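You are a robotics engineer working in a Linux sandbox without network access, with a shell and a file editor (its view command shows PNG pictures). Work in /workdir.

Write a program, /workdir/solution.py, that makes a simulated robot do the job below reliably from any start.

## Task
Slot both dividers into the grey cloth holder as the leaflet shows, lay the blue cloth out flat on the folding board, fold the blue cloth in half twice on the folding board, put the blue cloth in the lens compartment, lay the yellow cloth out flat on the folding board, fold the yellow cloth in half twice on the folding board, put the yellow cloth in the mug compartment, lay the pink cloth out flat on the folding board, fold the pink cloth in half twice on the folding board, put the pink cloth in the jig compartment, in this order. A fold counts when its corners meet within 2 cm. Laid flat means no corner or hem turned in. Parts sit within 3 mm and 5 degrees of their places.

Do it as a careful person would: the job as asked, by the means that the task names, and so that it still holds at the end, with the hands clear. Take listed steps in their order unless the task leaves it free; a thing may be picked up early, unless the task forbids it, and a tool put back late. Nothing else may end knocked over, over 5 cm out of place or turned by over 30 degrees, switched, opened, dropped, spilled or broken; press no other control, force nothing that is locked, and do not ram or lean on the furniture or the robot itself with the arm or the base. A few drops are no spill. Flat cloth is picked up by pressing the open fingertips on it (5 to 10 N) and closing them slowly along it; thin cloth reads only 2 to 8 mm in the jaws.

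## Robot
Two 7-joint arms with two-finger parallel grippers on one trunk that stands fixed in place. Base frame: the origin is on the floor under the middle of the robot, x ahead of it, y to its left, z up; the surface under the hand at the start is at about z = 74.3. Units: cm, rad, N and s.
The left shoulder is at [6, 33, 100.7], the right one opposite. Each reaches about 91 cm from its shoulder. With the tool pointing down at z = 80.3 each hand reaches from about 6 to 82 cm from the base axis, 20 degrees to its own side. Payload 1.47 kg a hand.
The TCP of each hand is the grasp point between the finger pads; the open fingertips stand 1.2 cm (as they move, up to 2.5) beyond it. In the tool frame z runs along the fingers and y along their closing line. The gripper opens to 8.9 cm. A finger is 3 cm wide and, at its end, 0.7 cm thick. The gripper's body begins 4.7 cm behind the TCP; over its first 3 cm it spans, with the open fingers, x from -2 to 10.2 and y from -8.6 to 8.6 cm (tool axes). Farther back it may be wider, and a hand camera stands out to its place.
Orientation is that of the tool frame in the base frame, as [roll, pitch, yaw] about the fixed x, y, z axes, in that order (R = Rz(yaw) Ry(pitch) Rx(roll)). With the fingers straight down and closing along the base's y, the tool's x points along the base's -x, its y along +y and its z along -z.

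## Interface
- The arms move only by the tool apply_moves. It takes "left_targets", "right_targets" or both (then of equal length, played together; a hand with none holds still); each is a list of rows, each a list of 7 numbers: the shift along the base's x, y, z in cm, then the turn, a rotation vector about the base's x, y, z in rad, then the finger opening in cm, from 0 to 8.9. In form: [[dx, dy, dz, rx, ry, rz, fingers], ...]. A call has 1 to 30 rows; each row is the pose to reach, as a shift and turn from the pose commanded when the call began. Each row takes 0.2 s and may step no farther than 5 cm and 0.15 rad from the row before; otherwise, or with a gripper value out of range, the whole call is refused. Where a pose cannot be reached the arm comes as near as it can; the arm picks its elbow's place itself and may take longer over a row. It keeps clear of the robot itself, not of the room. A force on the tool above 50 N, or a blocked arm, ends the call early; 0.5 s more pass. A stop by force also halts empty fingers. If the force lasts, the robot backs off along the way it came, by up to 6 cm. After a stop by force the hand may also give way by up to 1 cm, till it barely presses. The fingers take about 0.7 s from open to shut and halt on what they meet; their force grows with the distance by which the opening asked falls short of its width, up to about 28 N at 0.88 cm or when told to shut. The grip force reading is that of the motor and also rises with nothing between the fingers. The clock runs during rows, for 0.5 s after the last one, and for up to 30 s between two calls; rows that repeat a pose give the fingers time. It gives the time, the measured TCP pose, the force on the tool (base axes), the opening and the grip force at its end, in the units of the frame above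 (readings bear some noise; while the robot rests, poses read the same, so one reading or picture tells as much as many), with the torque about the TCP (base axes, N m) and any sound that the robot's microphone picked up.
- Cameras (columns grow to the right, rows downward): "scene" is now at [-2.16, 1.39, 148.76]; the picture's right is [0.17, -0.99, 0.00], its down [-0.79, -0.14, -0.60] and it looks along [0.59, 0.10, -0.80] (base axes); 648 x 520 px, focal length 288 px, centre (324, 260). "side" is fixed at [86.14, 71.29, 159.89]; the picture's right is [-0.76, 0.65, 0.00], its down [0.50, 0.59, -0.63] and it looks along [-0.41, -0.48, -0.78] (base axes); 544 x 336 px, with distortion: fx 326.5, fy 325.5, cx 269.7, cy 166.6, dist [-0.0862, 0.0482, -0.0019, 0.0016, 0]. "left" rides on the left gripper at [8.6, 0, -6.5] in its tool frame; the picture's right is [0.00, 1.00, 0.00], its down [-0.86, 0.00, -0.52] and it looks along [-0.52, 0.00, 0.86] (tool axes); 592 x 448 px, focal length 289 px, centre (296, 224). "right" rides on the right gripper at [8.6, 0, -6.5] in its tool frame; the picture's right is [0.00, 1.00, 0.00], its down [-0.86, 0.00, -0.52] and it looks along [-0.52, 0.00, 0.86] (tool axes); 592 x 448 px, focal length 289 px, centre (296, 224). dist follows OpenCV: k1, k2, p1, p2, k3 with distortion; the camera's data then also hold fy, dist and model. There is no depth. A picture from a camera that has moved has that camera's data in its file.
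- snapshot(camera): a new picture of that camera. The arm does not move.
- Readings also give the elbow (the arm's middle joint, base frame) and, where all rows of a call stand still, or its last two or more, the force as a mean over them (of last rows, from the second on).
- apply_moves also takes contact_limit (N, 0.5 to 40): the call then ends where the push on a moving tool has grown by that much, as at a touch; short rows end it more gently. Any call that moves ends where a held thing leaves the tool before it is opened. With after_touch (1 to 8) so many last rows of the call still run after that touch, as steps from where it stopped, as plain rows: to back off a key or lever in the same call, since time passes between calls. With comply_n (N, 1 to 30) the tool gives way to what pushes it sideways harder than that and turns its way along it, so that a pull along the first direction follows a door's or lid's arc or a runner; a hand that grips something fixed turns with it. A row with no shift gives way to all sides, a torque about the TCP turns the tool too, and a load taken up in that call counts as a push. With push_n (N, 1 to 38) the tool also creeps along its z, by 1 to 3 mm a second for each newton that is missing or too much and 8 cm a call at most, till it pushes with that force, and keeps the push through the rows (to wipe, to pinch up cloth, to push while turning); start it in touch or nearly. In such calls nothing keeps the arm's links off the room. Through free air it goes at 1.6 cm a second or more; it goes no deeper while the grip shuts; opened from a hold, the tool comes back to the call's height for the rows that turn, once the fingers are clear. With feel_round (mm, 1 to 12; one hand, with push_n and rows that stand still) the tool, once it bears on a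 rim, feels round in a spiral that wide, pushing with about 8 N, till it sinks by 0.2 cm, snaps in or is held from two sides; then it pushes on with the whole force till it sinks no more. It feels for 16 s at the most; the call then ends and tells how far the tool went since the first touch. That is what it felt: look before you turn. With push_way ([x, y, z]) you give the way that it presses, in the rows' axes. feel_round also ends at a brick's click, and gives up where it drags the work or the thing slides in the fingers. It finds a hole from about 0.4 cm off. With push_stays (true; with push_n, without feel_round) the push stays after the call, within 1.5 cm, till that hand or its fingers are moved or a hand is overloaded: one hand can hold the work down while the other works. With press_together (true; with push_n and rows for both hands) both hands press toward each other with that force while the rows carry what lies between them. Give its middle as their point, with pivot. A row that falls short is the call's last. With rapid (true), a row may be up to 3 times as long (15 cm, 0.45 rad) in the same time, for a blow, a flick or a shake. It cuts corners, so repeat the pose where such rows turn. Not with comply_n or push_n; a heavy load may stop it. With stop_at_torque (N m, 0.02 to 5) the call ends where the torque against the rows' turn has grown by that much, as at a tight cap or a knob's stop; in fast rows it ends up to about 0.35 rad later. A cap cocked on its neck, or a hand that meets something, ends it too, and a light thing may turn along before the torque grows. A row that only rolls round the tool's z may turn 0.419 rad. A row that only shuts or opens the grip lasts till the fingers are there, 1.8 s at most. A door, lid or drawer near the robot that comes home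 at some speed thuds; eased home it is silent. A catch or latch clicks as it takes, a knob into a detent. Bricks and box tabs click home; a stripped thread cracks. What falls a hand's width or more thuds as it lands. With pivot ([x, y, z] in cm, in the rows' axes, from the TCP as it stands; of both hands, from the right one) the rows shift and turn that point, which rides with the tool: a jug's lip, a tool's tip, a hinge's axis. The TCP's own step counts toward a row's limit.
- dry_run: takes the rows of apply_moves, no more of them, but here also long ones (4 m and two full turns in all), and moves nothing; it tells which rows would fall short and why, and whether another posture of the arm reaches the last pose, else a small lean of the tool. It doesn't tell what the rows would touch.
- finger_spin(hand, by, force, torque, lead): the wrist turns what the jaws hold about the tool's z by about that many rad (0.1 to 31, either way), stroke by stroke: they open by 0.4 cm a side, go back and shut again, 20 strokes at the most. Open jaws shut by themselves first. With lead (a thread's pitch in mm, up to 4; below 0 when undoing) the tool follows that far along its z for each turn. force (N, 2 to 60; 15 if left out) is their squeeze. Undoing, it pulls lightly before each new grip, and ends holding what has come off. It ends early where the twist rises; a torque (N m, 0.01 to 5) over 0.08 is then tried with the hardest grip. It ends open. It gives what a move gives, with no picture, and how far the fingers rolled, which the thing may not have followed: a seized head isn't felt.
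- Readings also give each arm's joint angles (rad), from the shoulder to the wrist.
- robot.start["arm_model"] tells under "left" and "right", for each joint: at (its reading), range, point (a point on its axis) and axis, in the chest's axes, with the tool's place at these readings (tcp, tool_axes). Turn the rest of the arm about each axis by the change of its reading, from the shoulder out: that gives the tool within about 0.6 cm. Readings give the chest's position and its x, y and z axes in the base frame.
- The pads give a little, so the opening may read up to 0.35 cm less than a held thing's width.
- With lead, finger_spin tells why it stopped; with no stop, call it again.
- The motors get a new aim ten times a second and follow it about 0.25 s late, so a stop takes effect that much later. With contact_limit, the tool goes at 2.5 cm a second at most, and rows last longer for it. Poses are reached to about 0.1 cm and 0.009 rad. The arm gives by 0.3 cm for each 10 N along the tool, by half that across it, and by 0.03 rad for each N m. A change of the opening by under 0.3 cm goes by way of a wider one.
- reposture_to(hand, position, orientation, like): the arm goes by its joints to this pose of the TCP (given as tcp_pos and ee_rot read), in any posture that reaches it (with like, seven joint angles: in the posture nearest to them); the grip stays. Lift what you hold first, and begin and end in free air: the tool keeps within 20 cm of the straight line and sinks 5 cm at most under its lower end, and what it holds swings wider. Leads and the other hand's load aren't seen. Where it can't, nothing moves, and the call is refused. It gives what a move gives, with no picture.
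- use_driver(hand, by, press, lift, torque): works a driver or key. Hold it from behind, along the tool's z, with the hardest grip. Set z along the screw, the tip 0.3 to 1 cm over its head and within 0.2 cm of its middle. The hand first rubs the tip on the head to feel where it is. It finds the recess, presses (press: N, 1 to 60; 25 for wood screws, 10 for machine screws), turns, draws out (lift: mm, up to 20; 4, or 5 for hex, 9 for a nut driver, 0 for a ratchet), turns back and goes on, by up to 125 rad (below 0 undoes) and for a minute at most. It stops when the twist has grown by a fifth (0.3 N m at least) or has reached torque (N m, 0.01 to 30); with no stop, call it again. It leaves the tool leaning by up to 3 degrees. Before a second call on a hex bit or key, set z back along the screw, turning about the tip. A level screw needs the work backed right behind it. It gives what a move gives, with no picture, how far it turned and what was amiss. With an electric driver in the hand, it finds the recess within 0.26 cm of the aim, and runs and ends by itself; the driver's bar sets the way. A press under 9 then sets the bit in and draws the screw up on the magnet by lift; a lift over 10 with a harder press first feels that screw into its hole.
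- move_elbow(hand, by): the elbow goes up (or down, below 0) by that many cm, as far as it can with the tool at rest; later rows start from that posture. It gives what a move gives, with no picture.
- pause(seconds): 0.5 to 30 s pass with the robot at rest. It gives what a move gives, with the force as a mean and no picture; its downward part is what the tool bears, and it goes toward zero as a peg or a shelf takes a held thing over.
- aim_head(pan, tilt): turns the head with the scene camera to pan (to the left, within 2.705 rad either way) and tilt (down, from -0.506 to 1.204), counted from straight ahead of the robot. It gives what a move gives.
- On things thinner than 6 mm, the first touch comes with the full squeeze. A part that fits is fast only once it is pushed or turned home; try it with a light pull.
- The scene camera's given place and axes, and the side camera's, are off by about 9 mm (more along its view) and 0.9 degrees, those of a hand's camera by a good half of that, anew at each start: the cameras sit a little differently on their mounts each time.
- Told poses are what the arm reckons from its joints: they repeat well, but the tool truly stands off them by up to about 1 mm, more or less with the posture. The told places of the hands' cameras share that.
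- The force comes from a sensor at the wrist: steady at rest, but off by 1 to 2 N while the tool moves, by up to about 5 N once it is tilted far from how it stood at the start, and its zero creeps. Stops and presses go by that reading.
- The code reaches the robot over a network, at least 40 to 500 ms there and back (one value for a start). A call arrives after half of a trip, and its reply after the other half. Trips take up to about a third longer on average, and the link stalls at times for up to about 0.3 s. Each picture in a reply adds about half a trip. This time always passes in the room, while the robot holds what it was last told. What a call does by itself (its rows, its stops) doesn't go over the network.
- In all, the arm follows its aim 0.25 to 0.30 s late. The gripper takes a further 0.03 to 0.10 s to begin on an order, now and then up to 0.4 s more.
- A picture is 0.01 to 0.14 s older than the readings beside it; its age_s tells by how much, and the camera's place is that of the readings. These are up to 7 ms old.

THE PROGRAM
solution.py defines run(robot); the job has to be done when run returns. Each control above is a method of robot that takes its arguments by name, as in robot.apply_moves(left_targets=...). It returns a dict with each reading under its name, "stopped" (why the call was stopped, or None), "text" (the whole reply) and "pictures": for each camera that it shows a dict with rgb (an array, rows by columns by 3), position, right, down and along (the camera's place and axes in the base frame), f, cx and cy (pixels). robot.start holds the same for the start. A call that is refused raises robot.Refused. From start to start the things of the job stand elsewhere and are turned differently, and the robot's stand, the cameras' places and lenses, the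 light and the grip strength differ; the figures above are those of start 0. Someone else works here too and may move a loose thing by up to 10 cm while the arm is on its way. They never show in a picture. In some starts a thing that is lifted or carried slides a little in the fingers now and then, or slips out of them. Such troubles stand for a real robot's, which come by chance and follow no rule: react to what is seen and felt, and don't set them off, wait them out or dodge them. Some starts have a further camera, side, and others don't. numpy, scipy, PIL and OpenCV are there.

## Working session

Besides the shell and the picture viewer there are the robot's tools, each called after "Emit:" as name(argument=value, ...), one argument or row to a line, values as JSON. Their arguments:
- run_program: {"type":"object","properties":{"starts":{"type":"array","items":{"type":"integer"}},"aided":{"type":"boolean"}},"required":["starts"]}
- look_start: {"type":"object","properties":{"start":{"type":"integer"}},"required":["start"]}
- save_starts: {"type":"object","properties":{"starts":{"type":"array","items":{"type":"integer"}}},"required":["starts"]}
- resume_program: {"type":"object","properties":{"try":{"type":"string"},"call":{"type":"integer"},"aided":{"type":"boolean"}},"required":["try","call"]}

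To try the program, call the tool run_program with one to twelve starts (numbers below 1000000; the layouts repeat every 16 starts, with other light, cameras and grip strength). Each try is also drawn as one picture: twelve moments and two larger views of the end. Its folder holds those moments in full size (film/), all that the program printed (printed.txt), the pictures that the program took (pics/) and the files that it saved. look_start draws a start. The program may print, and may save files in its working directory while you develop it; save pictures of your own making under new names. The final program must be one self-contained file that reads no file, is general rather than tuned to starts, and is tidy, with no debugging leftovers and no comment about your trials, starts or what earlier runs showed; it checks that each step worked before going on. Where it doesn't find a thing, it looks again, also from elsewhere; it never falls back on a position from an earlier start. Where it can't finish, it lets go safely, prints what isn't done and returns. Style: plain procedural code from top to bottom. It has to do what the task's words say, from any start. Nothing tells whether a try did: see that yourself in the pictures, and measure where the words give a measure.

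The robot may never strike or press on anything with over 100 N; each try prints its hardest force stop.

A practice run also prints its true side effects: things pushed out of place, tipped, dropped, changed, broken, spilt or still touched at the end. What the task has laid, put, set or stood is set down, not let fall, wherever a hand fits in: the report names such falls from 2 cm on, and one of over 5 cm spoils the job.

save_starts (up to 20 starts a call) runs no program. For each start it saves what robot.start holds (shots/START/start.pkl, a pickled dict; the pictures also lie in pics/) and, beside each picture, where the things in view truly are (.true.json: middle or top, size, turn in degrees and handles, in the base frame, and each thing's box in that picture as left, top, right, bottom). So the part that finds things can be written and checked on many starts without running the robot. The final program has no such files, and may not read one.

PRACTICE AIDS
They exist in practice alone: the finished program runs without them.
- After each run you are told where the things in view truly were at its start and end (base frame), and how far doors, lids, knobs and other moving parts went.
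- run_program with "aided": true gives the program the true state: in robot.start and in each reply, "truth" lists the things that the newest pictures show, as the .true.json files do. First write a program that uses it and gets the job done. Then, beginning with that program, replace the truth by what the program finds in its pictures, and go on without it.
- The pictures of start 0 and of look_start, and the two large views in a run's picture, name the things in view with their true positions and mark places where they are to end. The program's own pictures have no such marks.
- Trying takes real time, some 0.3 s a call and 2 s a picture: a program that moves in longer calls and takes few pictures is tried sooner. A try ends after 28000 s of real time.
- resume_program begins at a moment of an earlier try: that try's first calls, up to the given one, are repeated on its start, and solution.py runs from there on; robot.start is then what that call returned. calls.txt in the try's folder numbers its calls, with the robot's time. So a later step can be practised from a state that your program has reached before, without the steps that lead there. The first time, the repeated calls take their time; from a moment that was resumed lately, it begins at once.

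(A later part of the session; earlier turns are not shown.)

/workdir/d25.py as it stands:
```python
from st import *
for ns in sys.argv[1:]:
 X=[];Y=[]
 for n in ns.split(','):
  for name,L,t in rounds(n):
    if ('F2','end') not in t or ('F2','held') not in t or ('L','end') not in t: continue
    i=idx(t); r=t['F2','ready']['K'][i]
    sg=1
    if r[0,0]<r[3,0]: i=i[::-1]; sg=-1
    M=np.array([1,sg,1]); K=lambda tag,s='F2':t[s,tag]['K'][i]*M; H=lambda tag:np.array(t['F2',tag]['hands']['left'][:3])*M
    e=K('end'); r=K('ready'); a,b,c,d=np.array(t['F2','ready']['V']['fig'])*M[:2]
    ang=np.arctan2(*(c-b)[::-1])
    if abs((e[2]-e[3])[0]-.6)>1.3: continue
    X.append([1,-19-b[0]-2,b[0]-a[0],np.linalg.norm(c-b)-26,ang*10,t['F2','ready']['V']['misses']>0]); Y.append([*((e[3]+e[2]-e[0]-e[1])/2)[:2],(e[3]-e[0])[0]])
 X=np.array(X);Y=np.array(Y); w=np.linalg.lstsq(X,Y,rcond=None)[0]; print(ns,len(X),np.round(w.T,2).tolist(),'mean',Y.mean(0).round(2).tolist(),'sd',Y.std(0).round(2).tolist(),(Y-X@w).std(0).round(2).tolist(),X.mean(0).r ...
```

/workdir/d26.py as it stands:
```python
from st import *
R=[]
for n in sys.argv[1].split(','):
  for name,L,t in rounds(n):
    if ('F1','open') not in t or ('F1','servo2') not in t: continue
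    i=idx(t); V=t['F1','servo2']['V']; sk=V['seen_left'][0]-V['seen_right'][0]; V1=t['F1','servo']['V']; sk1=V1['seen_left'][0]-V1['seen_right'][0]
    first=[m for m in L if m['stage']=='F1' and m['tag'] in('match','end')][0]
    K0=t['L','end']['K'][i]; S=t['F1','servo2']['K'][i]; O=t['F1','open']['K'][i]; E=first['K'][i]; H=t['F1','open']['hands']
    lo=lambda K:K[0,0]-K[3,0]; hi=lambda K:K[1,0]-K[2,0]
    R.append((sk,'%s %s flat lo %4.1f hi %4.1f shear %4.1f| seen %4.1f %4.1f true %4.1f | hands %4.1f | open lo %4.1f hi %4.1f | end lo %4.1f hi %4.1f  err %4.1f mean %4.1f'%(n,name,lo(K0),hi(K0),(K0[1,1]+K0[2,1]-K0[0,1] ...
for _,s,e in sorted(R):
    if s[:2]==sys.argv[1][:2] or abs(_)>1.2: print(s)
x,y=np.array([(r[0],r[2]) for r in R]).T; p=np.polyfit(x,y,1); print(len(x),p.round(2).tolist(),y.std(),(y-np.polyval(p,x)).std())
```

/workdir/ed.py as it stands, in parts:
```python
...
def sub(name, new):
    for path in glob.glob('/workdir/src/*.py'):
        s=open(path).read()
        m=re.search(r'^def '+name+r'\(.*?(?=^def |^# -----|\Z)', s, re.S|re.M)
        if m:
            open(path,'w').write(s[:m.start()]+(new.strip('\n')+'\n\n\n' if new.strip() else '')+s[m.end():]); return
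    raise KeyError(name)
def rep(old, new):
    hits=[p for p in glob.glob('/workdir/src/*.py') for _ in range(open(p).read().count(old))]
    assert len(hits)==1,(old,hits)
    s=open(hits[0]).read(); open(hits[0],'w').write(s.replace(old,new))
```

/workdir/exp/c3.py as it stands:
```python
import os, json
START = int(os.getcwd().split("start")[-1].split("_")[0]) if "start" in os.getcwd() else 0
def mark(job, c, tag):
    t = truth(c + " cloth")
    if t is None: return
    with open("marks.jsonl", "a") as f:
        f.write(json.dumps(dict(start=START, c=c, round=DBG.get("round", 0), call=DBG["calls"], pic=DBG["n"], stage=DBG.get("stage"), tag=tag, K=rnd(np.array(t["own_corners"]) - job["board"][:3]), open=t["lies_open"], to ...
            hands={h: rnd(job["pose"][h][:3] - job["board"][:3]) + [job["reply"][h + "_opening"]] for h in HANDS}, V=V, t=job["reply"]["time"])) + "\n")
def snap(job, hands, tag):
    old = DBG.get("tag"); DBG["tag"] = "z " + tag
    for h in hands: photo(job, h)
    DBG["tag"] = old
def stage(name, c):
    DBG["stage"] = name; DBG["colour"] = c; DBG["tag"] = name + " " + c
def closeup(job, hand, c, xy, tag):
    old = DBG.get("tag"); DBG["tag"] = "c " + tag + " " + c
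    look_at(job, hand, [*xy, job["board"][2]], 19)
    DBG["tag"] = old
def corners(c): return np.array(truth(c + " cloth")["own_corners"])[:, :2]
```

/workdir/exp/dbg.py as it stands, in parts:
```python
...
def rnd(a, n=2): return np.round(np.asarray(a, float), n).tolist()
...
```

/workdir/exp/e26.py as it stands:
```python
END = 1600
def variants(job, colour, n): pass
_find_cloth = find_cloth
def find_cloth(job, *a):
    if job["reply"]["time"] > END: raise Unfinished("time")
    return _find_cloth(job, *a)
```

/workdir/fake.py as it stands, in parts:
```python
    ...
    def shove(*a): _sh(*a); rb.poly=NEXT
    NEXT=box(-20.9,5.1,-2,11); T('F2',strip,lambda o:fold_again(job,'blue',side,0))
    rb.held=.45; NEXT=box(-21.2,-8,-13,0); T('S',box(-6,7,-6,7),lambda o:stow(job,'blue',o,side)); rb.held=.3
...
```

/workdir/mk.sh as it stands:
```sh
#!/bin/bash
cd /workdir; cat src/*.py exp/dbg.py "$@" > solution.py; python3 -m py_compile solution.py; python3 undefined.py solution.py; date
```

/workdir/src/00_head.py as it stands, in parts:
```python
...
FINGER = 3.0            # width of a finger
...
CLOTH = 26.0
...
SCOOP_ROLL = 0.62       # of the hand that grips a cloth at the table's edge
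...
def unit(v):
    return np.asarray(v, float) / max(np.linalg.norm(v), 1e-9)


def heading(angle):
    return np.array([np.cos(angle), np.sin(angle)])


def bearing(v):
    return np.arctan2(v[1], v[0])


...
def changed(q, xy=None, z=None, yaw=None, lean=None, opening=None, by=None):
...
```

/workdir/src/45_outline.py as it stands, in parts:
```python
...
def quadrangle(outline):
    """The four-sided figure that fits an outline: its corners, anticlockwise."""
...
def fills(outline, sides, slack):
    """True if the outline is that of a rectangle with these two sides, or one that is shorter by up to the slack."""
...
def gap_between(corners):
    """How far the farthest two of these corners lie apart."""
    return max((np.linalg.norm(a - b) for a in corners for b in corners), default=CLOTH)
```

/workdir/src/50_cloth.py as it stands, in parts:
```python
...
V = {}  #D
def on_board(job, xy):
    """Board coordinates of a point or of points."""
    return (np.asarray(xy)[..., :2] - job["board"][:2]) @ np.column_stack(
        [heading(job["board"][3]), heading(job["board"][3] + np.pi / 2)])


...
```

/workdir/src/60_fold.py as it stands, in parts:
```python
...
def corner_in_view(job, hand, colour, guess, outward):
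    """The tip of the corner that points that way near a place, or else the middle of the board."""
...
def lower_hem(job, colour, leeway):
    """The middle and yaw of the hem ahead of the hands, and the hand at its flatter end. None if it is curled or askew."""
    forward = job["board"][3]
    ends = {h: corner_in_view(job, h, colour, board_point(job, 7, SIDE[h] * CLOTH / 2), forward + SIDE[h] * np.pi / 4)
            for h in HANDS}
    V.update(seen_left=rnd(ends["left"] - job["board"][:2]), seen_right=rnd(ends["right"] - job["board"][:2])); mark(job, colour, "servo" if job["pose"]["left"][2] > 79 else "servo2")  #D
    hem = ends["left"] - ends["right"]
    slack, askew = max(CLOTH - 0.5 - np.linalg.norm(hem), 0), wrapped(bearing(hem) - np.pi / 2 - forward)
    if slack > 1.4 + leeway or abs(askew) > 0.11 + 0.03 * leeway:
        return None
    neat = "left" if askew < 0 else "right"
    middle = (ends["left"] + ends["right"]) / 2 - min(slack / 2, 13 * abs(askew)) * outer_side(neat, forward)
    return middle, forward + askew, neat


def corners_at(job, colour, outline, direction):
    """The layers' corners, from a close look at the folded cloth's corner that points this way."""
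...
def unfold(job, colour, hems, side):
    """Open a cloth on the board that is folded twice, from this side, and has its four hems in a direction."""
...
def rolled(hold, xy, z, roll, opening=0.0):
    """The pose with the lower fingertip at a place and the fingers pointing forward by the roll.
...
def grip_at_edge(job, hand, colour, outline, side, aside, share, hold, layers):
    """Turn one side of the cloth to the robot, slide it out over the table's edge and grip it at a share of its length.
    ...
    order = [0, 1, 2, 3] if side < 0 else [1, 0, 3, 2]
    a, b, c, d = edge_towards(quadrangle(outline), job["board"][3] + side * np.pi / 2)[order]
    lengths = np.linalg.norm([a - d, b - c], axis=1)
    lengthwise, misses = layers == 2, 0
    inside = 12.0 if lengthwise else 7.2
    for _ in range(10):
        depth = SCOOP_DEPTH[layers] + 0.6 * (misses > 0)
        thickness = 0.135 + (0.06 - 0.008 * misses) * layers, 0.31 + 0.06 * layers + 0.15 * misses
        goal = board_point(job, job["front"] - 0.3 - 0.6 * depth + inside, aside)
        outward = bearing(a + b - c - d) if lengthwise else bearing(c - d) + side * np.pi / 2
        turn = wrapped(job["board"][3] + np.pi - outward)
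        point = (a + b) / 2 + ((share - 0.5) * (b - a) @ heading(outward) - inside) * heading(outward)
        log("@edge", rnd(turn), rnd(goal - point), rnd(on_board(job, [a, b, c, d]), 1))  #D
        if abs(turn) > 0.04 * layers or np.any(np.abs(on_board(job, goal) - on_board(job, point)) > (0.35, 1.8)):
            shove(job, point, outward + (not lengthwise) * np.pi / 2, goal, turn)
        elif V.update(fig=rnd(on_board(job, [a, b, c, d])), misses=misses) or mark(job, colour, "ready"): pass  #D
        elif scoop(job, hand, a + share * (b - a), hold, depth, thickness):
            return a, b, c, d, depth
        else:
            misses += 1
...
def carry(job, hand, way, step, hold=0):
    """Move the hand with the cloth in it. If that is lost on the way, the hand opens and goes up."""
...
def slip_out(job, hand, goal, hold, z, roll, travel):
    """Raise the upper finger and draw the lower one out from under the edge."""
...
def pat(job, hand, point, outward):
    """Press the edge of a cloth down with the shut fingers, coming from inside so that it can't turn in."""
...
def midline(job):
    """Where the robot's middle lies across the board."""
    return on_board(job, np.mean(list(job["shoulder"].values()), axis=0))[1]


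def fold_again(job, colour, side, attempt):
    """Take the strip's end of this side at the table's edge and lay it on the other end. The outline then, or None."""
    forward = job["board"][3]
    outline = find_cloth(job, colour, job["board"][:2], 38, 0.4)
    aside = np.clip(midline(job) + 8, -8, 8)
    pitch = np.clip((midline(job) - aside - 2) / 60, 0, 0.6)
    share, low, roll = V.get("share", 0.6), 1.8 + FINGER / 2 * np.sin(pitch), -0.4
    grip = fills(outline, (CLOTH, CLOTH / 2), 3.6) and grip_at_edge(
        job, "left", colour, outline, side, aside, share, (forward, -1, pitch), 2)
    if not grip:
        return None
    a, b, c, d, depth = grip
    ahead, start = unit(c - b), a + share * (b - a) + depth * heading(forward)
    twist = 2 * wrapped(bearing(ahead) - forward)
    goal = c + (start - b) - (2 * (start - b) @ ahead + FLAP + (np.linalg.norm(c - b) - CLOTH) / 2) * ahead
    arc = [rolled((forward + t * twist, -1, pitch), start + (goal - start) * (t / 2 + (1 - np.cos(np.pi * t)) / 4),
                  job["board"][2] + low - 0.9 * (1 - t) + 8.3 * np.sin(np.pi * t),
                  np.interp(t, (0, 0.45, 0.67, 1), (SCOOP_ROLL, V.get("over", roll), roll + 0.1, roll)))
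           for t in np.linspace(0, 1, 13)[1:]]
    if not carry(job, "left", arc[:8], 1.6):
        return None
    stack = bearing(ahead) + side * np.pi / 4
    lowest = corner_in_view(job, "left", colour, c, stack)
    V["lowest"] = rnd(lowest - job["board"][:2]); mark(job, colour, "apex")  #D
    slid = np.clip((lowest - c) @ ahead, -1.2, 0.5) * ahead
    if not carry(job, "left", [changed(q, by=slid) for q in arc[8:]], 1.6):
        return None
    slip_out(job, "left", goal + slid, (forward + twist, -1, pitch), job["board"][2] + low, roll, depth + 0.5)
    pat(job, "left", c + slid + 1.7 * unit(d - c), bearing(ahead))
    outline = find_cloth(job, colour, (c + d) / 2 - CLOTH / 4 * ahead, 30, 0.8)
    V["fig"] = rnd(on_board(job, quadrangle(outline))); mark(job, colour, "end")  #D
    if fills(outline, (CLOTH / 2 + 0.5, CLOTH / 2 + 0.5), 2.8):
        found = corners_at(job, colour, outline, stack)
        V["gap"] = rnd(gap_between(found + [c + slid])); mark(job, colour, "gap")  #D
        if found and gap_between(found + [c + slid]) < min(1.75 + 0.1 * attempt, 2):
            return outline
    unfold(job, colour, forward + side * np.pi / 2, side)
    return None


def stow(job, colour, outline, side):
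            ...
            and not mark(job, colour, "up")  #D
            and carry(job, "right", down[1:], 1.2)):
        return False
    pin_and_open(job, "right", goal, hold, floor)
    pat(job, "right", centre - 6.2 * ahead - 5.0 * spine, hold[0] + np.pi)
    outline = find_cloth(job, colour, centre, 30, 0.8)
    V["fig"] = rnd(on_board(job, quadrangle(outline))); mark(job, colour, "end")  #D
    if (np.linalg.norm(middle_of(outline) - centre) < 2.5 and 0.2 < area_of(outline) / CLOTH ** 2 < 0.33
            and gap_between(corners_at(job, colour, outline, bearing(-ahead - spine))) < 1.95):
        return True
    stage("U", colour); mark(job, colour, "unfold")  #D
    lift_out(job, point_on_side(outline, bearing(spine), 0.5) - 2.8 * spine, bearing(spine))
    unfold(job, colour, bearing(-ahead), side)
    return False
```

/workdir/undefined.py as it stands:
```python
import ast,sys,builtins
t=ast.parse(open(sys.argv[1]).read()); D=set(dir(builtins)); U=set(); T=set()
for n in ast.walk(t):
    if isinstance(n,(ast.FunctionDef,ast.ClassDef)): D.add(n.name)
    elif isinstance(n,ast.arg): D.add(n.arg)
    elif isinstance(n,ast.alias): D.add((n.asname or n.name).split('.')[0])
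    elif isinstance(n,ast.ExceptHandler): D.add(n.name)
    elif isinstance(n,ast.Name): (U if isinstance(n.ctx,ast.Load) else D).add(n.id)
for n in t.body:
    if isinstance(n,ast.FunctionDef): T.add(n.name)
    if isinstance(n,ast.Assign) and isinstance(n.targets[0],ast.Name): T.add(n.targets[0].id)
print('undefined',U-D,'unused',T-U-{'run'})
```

```bash
cd /workdir && sed -i "s/if ('F1','open') not in t or ('F1','servo2') not in t: continue/if ('F1','open') not in t or ('F1','servo2') not in t or ('F1','end') not in t: continue/" d26.py && python3 d26.py 52,51,48; python3 d25.py 48 51 52 48,51
```

```text
51 186y2 flat lo  0.1 hi -0.2 shear  1.2| seen -1.6 -2.7 true -3.5 | hands -1.3 | open lo -2.7 hi -0.3 | end lo -2.8 hi -0.7  err  2.1 mean -0.3
52 197b1 flat lo  0.3 hi  0.1 shear  0.8| seen -2.8 -2.2 true -2.7 | hands -1.7 | open lo -2.3 hi -1.4 | end lo -2.3 hi -1.5  err  0.8 mean -0.2
52 207b1 flat lo -0.2 hi  0.1 shear  1.3| seen -2.0 -2.1 true -2.3 | hands -1.5 | open lo -2.3 hi -1.4 | end lo -2.6 hi -1.6  err  1.0 mean  0.2
51 190b0 flat lo -2.2 hi -1.6 shear  2.3| seen -1.5 -1.9 true -1.9 | hands -1.5 | open lo -1.8 hi -2.2 | end lo -2.1 hi -2.4  err -0.3 mean -0.5
48 132y0 flat lo -0.7 hi -0.5 shear  1.2| seen -1.9 -1.9 true -2.0 | hands -1.5 | open lo -2.6 hi -1.7 | end lo -2.8 hi -2.1  err  0.7 mean -0.2
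52 197b0 flat lo  2.0 hi  0.4 shear -2.0| seen -2.1 -1.8 true -2.2 | hands -1.3 | open lo -2.0 hi -0.1 | end lo -2.0 hi -0.6  err  1.4 mean  0.5
48 135p0 flat lo -0.1 hi -0.6 shear  1.3| seen -1.3 -1.8 true -1.4 | hands -1.4 | open lo -1.8 hi -1.5 | end lo -1.7 hi -1.6  err  0.1 mean -0.2
51 191y0 flat lo  0.1 hi -0.6 shear -0.6| seen -1.6 -1.6 true -1.4 | hands -1.2 | open lo -0.2 hi -1.7 | end lo -0.3 hi -2.5  err -2.2 mean  0.3
51 189b0 flat lo  0.3 hi -1.0 shear  1.9| seen -1.0 -1.4 true -0.8 | hands -1.1 | open lo -0.1 hi -1.9 | end lo -0.3 hi -2.0  err -1.7 mean -0.5
52 204b0 flat lo -1.4 hi -1.0 shear  2.0| seen -1.4 -1.4 true -1.4 | hands -1.0 | open lo -1.8 hi -0.9 | end lo -2.0 hi -1.2  err  0.8 mean  0.2
48 137p0 flat lo -0.1 hi  0.1 shear  0.7| seen -1.2 -1.3 true -1.0 | hands -0.9 | open lo -1.6 hi -1.2 | end lo -2.0 hi -1.5  err  0.5 mean -0.1
51 191b0 flat lo -0.4 hi -0.5 shear  0.9| seen -1.4 -1.3 true -1.4 | hands -0.9 | open lo -1.1 hi -0.9 | end lo -1.3 hi -1.2  err  0.1 mean -0.0
52 196p0 flat lo -0.6 hi  0.1 shear  0.9| seen -0.9 -1.3 true -1.2 | hands -1.0 | open lo -2.3 hi -1.2 | end lo -2.2 hi -1.2  err  1.0 mean  0.0
51 183y0 flat lo  1.1 hi  1.6 shear -1.0| seen -0.8 -1.2 true -1.1 | hands -0.9 | open lo -2.1 hi  0.0 | end lo -2.0 hi -0.4  err  1.6 mean -0.2
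52 193b0 flat lo  1.7 hi  0.6 shear -1.2| seen -0.4 -0.9 true  0.0 | hands -0.4 | open lo  0.7 hi -0.2 | end lo  0.5 hi -0.4  err -0.9 mean -0.1
52 196y0 flat lo -1.3 hi -0.4 shear  1.3| seen -0.7 -0.8 true -0.6 | hands -0.6 | open lo -1.7 hi -0.5 | end lo -1.8 hi -0.7  err  1.1 mean -0.1
52 199y0 flat lo -0.1 hi -0.2 shear  0.9| seen -0.8 -0.8 true -0.7 | hands -0.4 | open lo -0.3 hi  0.1 | end lo -0.3 hi -0.1  err  0.2 mean  0.4
52 193b1 flat lo -0.5 hi  0.6 shear  0.7| seen -0.7 -0.5 true -0.9 | hands -0.2 | open lo -0.7 hi -0.1 | end lo -0.6 hi -0.4  err  0.2 mean -0.5
52 199b1 flat lo  0.6 hi  0.1 shear -0.3| seen -0.1 -0.4 true  0.1 | hands -0.3 | open lo  1.0 hi -0.2 | end lo  0.7 hi -0.4  err -1.1 mean -0.1
52 198y0 flat lo  0.8 hi  0.3 shear -1.7| seen -0.5 -0.2 true  0.0 | hands -0.2 | open lo  1.1 hi -0.5 | end lo  1.0 hi -0.7  err -1.7 mean -0.1
52 198b0 flat lo  1.1 hi  0.8 shear -0.2| seen -0.1 -0.1 true -0.4 | hands  0.0 | open lo -0.4 hi  0.2 | end lo -0.5 hi  0.1  err  0.6 mean -0.1
52 194b0 flat lo  0.5 hi  0.8 shear -1.1| seen  0.5  0.3 true  0.2 | hands  0.3 | open lo  0.3 hi  0.7 | end lo  0.3 hi  0.6  err  0.3 mean -0.3
52 199b0 flat lo -0.9 hi -0.9 shear  1.8| seen  0.5  0.6 true  0.7 | hands  0.6 | open lo -0.3 hi  0.7 | end lo -0.6 hi  1.1  err  1.7 mean -0.1
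52 200b0 flat lo -1.4 hi -0.6 shear  0.6| seen  0.8  0.8 true  1.3 | hands  0.8 | open lo  1.4 hi  0.7 | end lo  1.5 hi  0.6  err -0.9 mean  0.2
52 192b0 flat lo  1.1 hi  0.5 shear -1.2| seen  1.2  1.2 true  1.2 | hands  1.0 | open lo  1.5 hi  1.5 | end lo  1.4 hi  1.6  err  0.2 mean  0.3
51 176b0 flat lo -0.6 hi -0.8 shear -0.1| seen  1.0  1.3 true  2.4 | hands  1.2 | open lo  3.3 hi  0.8 | end lo  3.7 hi  0.7  err -3.0 mean -0.0
48 132p1 flat lo  0.6 hi  1.2 shear  0.1| seen  1.5  1.3 true  1.4 | hands  1.2 | open lo  1.1 hi  1.9 | end lo  0.7 hi  1.3  err  0.6 mean  0.6
48 130y0 flat lo -3.0 hi -0.4 shear  0.2| seen  1.4  1.4 true  1.6 | hands  1.3 | open lo  0.4 hi  1.3 | end lo  0.5 hi  1.1  err  0.6 mean -0.5
52 207b0 flat lo  1.3 hi  0.2 shear -1.4| seen  1.4  1.6 true  2.0 | hands  1.4 | open lo  3.3 hi  1.3 | end lo  2.9 hi  1.1  err -1.8 mean -0.8
52 196b0 flat lo -0.6 hi -0.3 shear  1.1| seen  1.7  1.8 true  1.9 | hands  1.5 | open lo  2.1 hi  0.4 | end lo  2.0 hi  0.8  err -1.2 mean -0.2
48 133b0 flat lo -0.2 hi  0.3 shear -0.8| seen  1.6  1.8 true  1.8 | hands  1.6 | open lo  2.2 hi  1.5 | end lo  2.5 hi  1.2  err -1.3 mean  0.2
51 186b0 flat lo -0.7 hi -0.5 shear  0.0| seen  1.8  1.9 true  1.4 | hands  1.6 | open lo  1.8 hi  1.6 | end lo  2.0 hi  1.1  err -0.9 mean  0.3
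48 137b0 flat lo -0.5 hi  0.0 shear -0.4| seen  1.9  2.2 true  2.0 | hands  1.9 | open lo  2.7 hi  2.5 | end lo  2.8 hi  2.1  err -0.7 mean  0.1
51 186y0 flat lo  0.8 hi  0.0 shear -1.2| seen  1.1  2.3 true  2.3 | hands  2.0 | open lo  4.3 hi  1.6 | end lo  4.1 hi  1.6  err -2.5 mean -0.9
48 128p0 flat lo -2.5 hi -2.5 shear  2.4| seen  2.6  2.5 true  2.7 | hands  2.2 | open lo  2.9 hi  2.2 | end lo  3.0 hi  2.0  err -1.0 mean  0.4
51 179b0 flat lo -1.0 hi  0.0 shear -0.8| seen  3.1  3.0 true  2.7 | hands  2.5 | open lo  3.6 hi  2.1 | end lo  3.7 hi  2.1  err -1.6 mean -0.6
51 186y1 flat lo -0.2 hi  0.6 shear -1.0| seen  2.8  3.6 true  5.0 | hands  3.0 | open lo  6.6 hi  4.0 | end lo  6.5 hi  3.6  err -2.9 mean  0.5
64 [-0.45, -0.34] 1.1809595790473737 1.0125298432892498
48 17 [[0.06, -0.78, -0.52, 0.04, 2.15, -0.28], [-0.14, 0.08, -0.17, 0.25, 0.96, -0.1], [-0.01, -0.88, -0.57, 0.86, 2.02, -0.29]] mean [0.13, -0.12, -0.01] sd [0.56, 0.33, 0.69] [0.32, 0.18, 0.26] [1.0, 0.04, -0.19, -0.07, 0.02, 0.18] [0.0, 0.43, 0.62, 0.39, 0.14, 0.38]
51 14 [[-0.54, -1.67, -1.02, -0.71, 1.63, 0.52], [0.12, 0.47, 0.05, -0.32, 0.91, -0.13], [-0.66, -1.59, -0.84, 0.25, 2.42, 0.33]] mean [-0.39, 0.11, -0.56] sd [0.49, 0.36, 0.57] [0.32, 0.32, 0.32] [1.0, 0.01, 0.07, -0.03, 0.02, 0.36] [0.0, 0.49, 0.98, 0.49, 0.13, 0.48]
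52 11 [[-0.19, -1.78, -1.05, -0.79, -0.98, 1.5], [-0.43, 0.39, 0.9, -0.56, -0.04, -0.09], [-0.53, 0.34, 0.3, -0.15, -0.36, -0.34]] mean [-0.29, 0.3, -0.74] sd [0.51, 0.43, 0.37] [0.13, 0.26, 0.07] [1.0, -0.34, 0.88, -0.24, 0.66, 0.45] [0.0, 0.33, 0.19, 0.47, 0.62, 0.5]
48,51 31 [[-0.17, -0.9, -0.67, -0.45, 2.46, -0.15], [-0.02, 0.35, 0.07, 0.02, 1.0, -0.08], [-0.26, -0.94, -0.59, 0.44, 2.75, -0.19]] mean [-0.11, -0.02, -0.26] sd [0.59, 0.36, 0.7] [0.42, 0.32, 0.41] [1.0, 0.03, -0.07, -0.05, 0.02, 0.26] [0.0, 0.46, 0.81, 0.44, 0.14, 0.44]
```

```bash
cd /workdir && cat > /tmp/e2.py <<'EOF'
import sys,re; sys.path.insert(0,'/workdir')
from ed import *
sub('fold_again','''
def fold_again(job, colour, side, attempt):
    """Take the strip's end of this side at the table's edge and lay it on the other end. The outline then, or None."""
    forward, ahead = job["board"][3], heading(job["board"][3])
    outline = find_cloth(job, colour, job["board"][:2], 38, 0.4)
    aside = np.clip(midline(job) + 8, -8, 8)
    hold = forward, -1, np.clip((midline(job) - aside - 2) / 60, 0, 0.6)
    share, low, roll = 0.55, 1.8 + FINGER / 2 * np.sin(hold[2]), -0.4
    grip = fills(outline, (CLOTH, CLOTH / 2), 3.6) and grip_at_edge(job, "left", colour, outline, side, aside, share, hold, 2)
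    if not grip:
        return None
    a, b, c, d, depth = grip
    point = a + share * (b - a)
    start, spare = point + depth * ahead, np.linalg.norm(c - b) - CLOTH
    goal = c + (point - b) - (depth + spare / 2 + 1.8 * (point - b) @ ahead) * ahead
    arc = [rolled(hold, start + (goal - start) * (t / 2 + (1 - np.cos(np.pi * t)) / 4),
                  job["board"][2] + low - 0.9 * (1 - t) + 8.3 * np.sin(np.pi * t), SCOOP_ROLL + t * (roll - SCOOP_ROLL))
           for t in np.linspace(0, 1, 13)[1:]]
    if not carry(job, "left", arc[:6], 1.6):
        return None
    stack = forward + side * np.pi / 4
    lowest = corner_in_view(job, "left", colour, c, stack)
    V["lowest"] = rnd(lowest - job["board"][:2]); mark(job, colour, "apex")  #D
    slid = np.clip((lowest - c) @ ahead, -1.2, 0.5) * ahead
    if not carry(job, "left", [changed(q, by=slid) for q in arc[6:]], 1.6):
        return None
    slip_out(job, "left", goal + slid, hold, job["board"][2] + low, roll, depth + 0.5)
    pat(job, "left", c + slid + 1.7 * unit(d - c), forward)
    outline = find_cloth(job, colour, (c + d) / 2 - CLOTH / 4 * ahead, 30, 0.8)
    V["fig"] = rnd(on_board(job, quadrangle(outline))); mark(job, colour, "end")  #D
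    if fills(outline, (CLOTH / 2 + 0.5, CLOTH / 2 + 0.5), 2.8):
        found = corners_at(job, colour, outline, stack)
        V["gap"] = rnd(gap_between(found + [c + slid])); mark(job, colour, "gap")  #D
        if found and gap_between(found + [c + slid]) < min(1.8 + 0.1 * attempt, 2):
            return outline
    unfold(job, colour, forward + side * np.pi / 2, side)
    return None
''')
p='/workdir/src/00_head.py'; s=open(p).read(); open(p,'w').write(re.sub(r'FLAP = .*\n','',s))
rep('job["front"] - 0.3 - 0.6 * depth + inside','job["front"] - 2.2 - 0.35 * (misses > 0) + inside')
rep('((share - 0.5) * (b - a) @ heading(outward) - inside)','((b - a) @ heading(outward) / 4 - inside)')
rep('return middle, forward + askew, neat','return middle, forward + 1.35 * askew + 0.01, neat')
rep('bearing(-ahead - spine))) < 1.95','bearing(-ahead - spine))) < 2.1')
EOF
python3 /tmp/e2.py; sed -i 's/^END = .*/END = 2300/' exp/e26.py; ./mk.sh exp/c3.py exp/e26.py; cat fake.py | head -50; cat exp/dbg.py; cat t16.py | head -60
```

```text
undefined set() unused {'layout', 'closeup', '_photo', 'traced'}
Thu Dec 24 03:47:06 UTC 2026
"""smoke test of solution.py with a kinematic stub"""
import pickle,os,sys,traceback
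os.makedirs('/tmp/fk_start0',exist_ok=True); os.chdir('/tmp/fk_start0'); os.system('rm -f /tmp/fk_start0/*')
exec(open('/workdir/solution.py').read())
class Fake:
    class Refused(Exception): pass
    def __init__(s):
        s.start=pickle.load(open('/workdir/shots/5/start.pkl','rb')); s.r={k:v for k,v in s.start.items() if k!='pictures'}; s.r.update(stopped=None,text=''); s.poly=None; s.held=.3
    def apply_moves(s,**k):
        s.r=dict(s.r,stopped=None); n=0
        for h in HANDS:
            rows=k.get(h+'_targets')
            if not rows: continue
            rows=np.array(rows); assert 1<=len(rows)<=30,len(rows); assert np.isfinite(rows).all(); assert n in(0,len(rows)); n=len(rows)
            d=np.diff(np.vstack([np.zeros(7),rows]),axis=0); m=3 if k.get('rapid') else 1
            assert np.linalg.norm(d[:,:3],axis=1).max()<5*m and 0<=rows[:,6].min() and rows[:,6].max()<=8.9
            R=Rotation.from_rotvec(rows[-1,3:6])*Rotation.from_euler('xyz',s.r[h+'_ee_rot']); p=np.array(s.r[h+'_tcp_pos'])+rows[-1,:3]
            z=p[2]+TIP*R.as_matrix()[2,2]
            if k.get('contact_limit',9)<8 and z<74.5: p[2]+=74.5-z; s.r['stopped']='touch'
            s.r.update({h+'_tcp_pos':list(p),h+'_ee_rot':list(R.as_euler('xyz')),h+'_opening':max(rows[-1,6],s.held)})
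        s.r['time']+=.2*n+.6
        return s.r
    def reposture_to(s,**k): return s.r
    def snapshot(s,camera):
        R=Rotation.from_euler('xyz',s.r[camera+'_ee_rot']).as_matrix()
        p=dict(position=np.array(s.r[camera+'_tcp_pos'])+R@[8.6,0,-6.5],right=R@[0,1,0],down=R@unit([-.86,0,-.52]),along=R@unit([-.52,0,.86]),f=289,cx=296,cy=224,camera=camera,rgb=np.full((448,592,3),60,np.uint8))
        v=mounted(p,{}); P=np.array(s.poly,float); P=np.concatenate([np.linspace(a,b,40) for a,b in zip(P,np.roll(P,-1,0))])
        px=np.clip(project(v,np.column_stack([P+[45,3.5],np.full(len(P),74.6)])),-3000,3000)
        cv2.fillPoly(p['rgb'],[px.round().astype(np.int32)],(60,110,200))
        return dict(s.r,pictures={camera:p})
rb=Fake(); job=connect(rb)
job.update(board=np.array([45,3.5,74.3,0]),holder=np.array([47.5,-33.5,74.4,0]),table=74.0,front=-19,slotted=2,others=[],level={h:74.3 for h in HANDS})
def box(a,b,c,d): return [(a,c),(b,c),(b,d),(a,d)]
def T(name,poly,f):
    rb.poly=poly; t=rb.r['time']
    if 'stage' in globals(): stage('L','blue')
    try: r=f(find_cloth(job,'blue',job['board'][:2])); print(name,'ok',None if r is None else np.shape(r) or r,'%.0fs'%(rb.r['time']-t))
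    except Unfinished as e: print(name,'unfinished',e)
    except Exception: print(name); traceback.print_exc()
    rb.r['time']=0
sq=box(-13,13,-13,13); strip=box(-5,8,-13,13)
T('lay',[(-13,-13),(13,-13),(13,8),(8,13),(-13,13)],lambda o:lay_out(job,'blue',job['board'][:2]))
T('F1',box(-13,8,-13,13),lambda o:fold_once(job,'blue',o,0))
for side in (1,-1):
    T('peel',strip,lambda o:peel(job,'blue',0.0))
    T('unfold',box(-6,7,-6,7),lambda o:unfold(job,'blue',1.57,side))
    _sh=shove
    def shove(*a): _sh(*a); rb.poly=NEXT
    NEXT=box(-20.9,5.1,-2,11); T('F2',strip,lambda o:fold_again(job,'blue',side,0))
    rb.held=.45; NEXT=box(-21.2,-8,-13,0); T('S',box(-6,7,-6,7),lambda o:stow(job,'blue',o,side)); rb.held=.3
import time, pickle, builtins
def log(*a):
    with open("log.txt", "a") as f: f.write(" ".join(map(str, a)) + "\n")
def rnd(a, n=2): return np.round(np.asarray(a, float), n).tolist()
DBG = {"n": 0, "truth": None, "calls": 0}
_send = send
def send(job, rows, **options):
    import inspect
    t = time.time()
    r = _send(job, rows, **options)
    DBG["truth"] = r.get("truth") or DBG["truth"]; DBG["calls"] += 1
    who = ">".join([f.function for f in inspect.stack(0)[1:5] if f.function not in ("move", "g", "<module>", "_run_code", "_run_module_as_main")][:2][::-1])
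    s = f"  #{DBG['calls']} [{who}] t={r['time']}"
    for h in rows:
        s += f" | {h[0]} {rnd(job['pose'][h][:6])} F={r[h+'_wrist_force']} o={r[h+'_opening']} g={r[h+'_grasp_force']}"
        if DBG.get("joints"): s += f" T={r[h+'_ft_torque']} j={rnd(r[h+'_joint angles'])}"
    extra = [l[:170] for l in r["text"].split("\n") if not l.startswith(("time", "stops so far", "left_", "right_", "chest", "head pan", "left joints", "right joints"))]
    extra = ["TOUCH" if "changed by as much as was asked" in e else "!! " + e for e in extra]
    log(s, *extra)
    if DBG.get('show'): show(DBG['show'])
    return r
_photo = photo
def photo(job, camera):
    r = job["robot"].snapshot(camera=camera); DBG["calls"] += 1
    p = dict(r["pictures"][camera], camera=camera)
    DBG["truth"] = r.get("truth") or DBG["truth"]
    DBG["n"] += 1
    p["id"] = DBG["n"]
    d = dict(p, truth=r.get("truth"), mount={h: m.copy() for h, m in job["mount"].items()}, pose={h: q.copy() for h, q in job["pose"].items()}, tag=DBG.get("tag"),
             known={k: job[k] for k in ("board", "holder", "shoulder", "tint") if k in job})
    d["rgb"] = cv2.imencode(".png", p["rgb"])[1]
    pickle.dump(d, open(f"p{DBG['n']:03d}.pkl", "wb"))
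    log(f"  #{DBG['calls']} photo p{DBG['n']:03d} {camera} {DBG.get('tag')}")
    return p
def truth(name):
    T = DBG["truth"]
    for t in (T["things"] if isinstance(T, dict) else T or []):
        if t["name"] == name: return t
def show(name):
    t = truth(name)
    log("   TRUTH", name, None if t is None else {k: t[k] for k in t if k not in ("name", "box", "size")})
def short(r):
    if isinstance(r, np.ndarray): return rnd(r) if r.size < 20 else r.shape
    if isinstance(r, (float, np.floating)): return round(float(r), 2)
    if isinstance(r, np.bool_): return bool(r)
    if isinstance(r, (tuple, list)): return [short(x) for x in r[:6]]
    if isinstance(r, dict): return "view" if "rgb" in r else "job" if "robot" in r else {k: short(x) for k, x in r.items()}
    return r
def traced(*names):
    for name in names:
        def wrap(f, name):
            def g(*a, **k):
                old = DBG.get("tag"); DBG["tag"] = name
                try: r = f(*a, **k)
                finally: DBG["tag"] = old
                log("@" + name, *[x for x in a if isinstance(x, str)], "->", str(short(r)).replace(",", "").replace("'", "")[:300]); return r
            return g
        globals()[name] = wrap(globals()[name], name)
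def layout():
    return int(np.argmin(np.linalg.norm(np.array([[50.0, 13.5, 42.8, 45.5], [50.0, -1.5, 42.3, 26.6], [40.0, -21.5, 33.3, 11.3], [50.0, 13.5, 42.8, 45.9], [45.0, -6.5, 35.3, 20.9], [45.0, 3.5, 35.7, 30.3], [50.0, 3.5, 42.0, 37.3], [45.0, -1.5, 37.6, 30.0], [45.0, 3.5, 39.4, 35.0], [45.0, 3.5, 37.0, 34.0], [45.0, 3.5, 38.0, 36.1], [45.0, 3.5, 36.4, 34.9], [50.0, 13.5, 40.8, 45.5], [40.0, -31.5, 34.0, 3.1], [50.0, 8.5, 44.8, 41.0], [55.0, 3.5, 50.0, 34.2]]) - (truth("folding board")["top"][:2] + truth("blue cloth")["centre"][:2]), axis=1)))
from t13 import *
from st import rounds,idx
def matches(runs):
  for n in runs:
    for name,L,t in rounds(n):
      for m in L:
        if m['tag']!='match': continue
        K=m['K'][idx(t)]
        for k,(G,sg) in enumerate(((K[:2],1),(K[:1:-1],-1))):
            p=load(f"runs/{n:03d}_start{m['start']}/p{m['pic']-1+k:03d}.pkl"); G=G+p['known']['board'][:3]
            yield f"{name} {m['pic']-1+k} M",m['c'],p,G,np.array([G[0,0],G[0,1]-.7*sg,74.7]),sg*np.pi/4
if __name__=='__main__':
    N=[int(a) for a in sys.argv[1].split(',')]
    R=[show(*x,k=19,half=5) for x in list(closeups(N,sys.argv[2].split(',')))+list(matches(N))]
    print(len(R),' '.join(f'{a:.1f}/{b:.1f}' for a,b,_,_ in sorted(R,key=lambda r:-abs(r[0]-r[1]))[:20]))
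    mont([r[3] for r in sorted(R,key=lambda r:-abs(r[0]-r[1]))[:16]],'view/a.png',8,1)
```

```bash
cd /workdir && sed -i "s/lay_out(job,'blue',job\['board'\]\[:2\])/lay_out(job,'blue',True)/; s/NEXT=box(-20.9,5.1/NEXT=box(-21.2,4.8/" fake.py && python3 fake.py && head -20 t13.py && timeout 500 python3 t16.py 52 F2,S
```

```text
lay unfinished time
F1 ok 1 93s
peel ok None 126s
unfold ok None 196s
F2 ok None 359s
S ok False 323s
peel ok None 132s
unfold ok None 222s
F2 ok None 385s
S ok False 353s
match ok True 58s
from off import *
import json,glob,sys
D=lambda K,n=2:np.linalg.norm((K[:,None]-K[None])[...,:n],axis=2).max()
P=dict(thr=0.006,noise=2.0,lev=0.7,arm=3.0,disc=9,cov=0.37,z=0.5,z4=0.8,near=4.0,b1=1.2,b2=3.5)
def closeups(runs,stages):
    for n in runs:
        for d in sorted(glob.glob(f'runs/{n:03d}_*')):
            M=[m for m in map(json.loads,open(d+'/marks.jsonl')) if (m['stage'],m['tag'])==('L','end')]
            for l in open(d+'/log.txt'):
                w=l.split()
                if len(w)>9 and w[1]=='photo' and w[4]=='c' and w[5] in stages:
                    p=load(f'{d}/{w[2]}.pkl'); c=w[6]; corner=np.array([float(w[7]),float(w[8])]); out=float(w[9])
                    if c+' cloth' not in p['T']: continue
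                    K=np.array([m for m in M if m['pic']<int(w[2][1:])][-1]['K']); i=[int(np.argmax(K[:,0]*sx+K[:,1]*sy)) for sx,sy in ((-1,1),(1,1),(1,-1),(-1,-1))]
                    K=np.array(p['T'][c+' cloth']['own_corners'])[i]
                    K=K if w[5]!='F1' else K[:2] if out>0 else K[:1:-1]
                    yield f"{n}:{d.split('start')[1]}{c[0]} {w[2][1:]} {w[5]}",c,p,K,np.append(corner,74.3+(P['z'] if w[5]=='F1' else P['z4'])),out
def show(name,c,p,G,corner,out,k=19,half=4.5):
    T=np.array(layer_corners(p,c,corner,out)); S=[]; est=D(T) if len(T) else -1
    mid=corner[:2]-1.5*heading(out)
91 2.0/0.1 2.5/1.1 2.2/0.9 0.5/1.7 2.6/1.4 1.2/0.1 1.0/0.1 1.7/0.8 1.0/0.1 1.0/0.1 1.8/1.0 1.1/0.3 0.9/0.1 1.9/1.3 0.6/0.1 0.6/0.1 1.8/1.3 1.2/0.8 0.5/0.1 0.5/0.1
```

```bash
cd /workdir && cp -r src src_054 && ./mk.sh exp/c3.py exp/e26.py
```

```text
undefined set() unused {'traced', 'closeup', '_photo', 'layout'}
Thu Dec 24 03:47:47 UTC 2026
```

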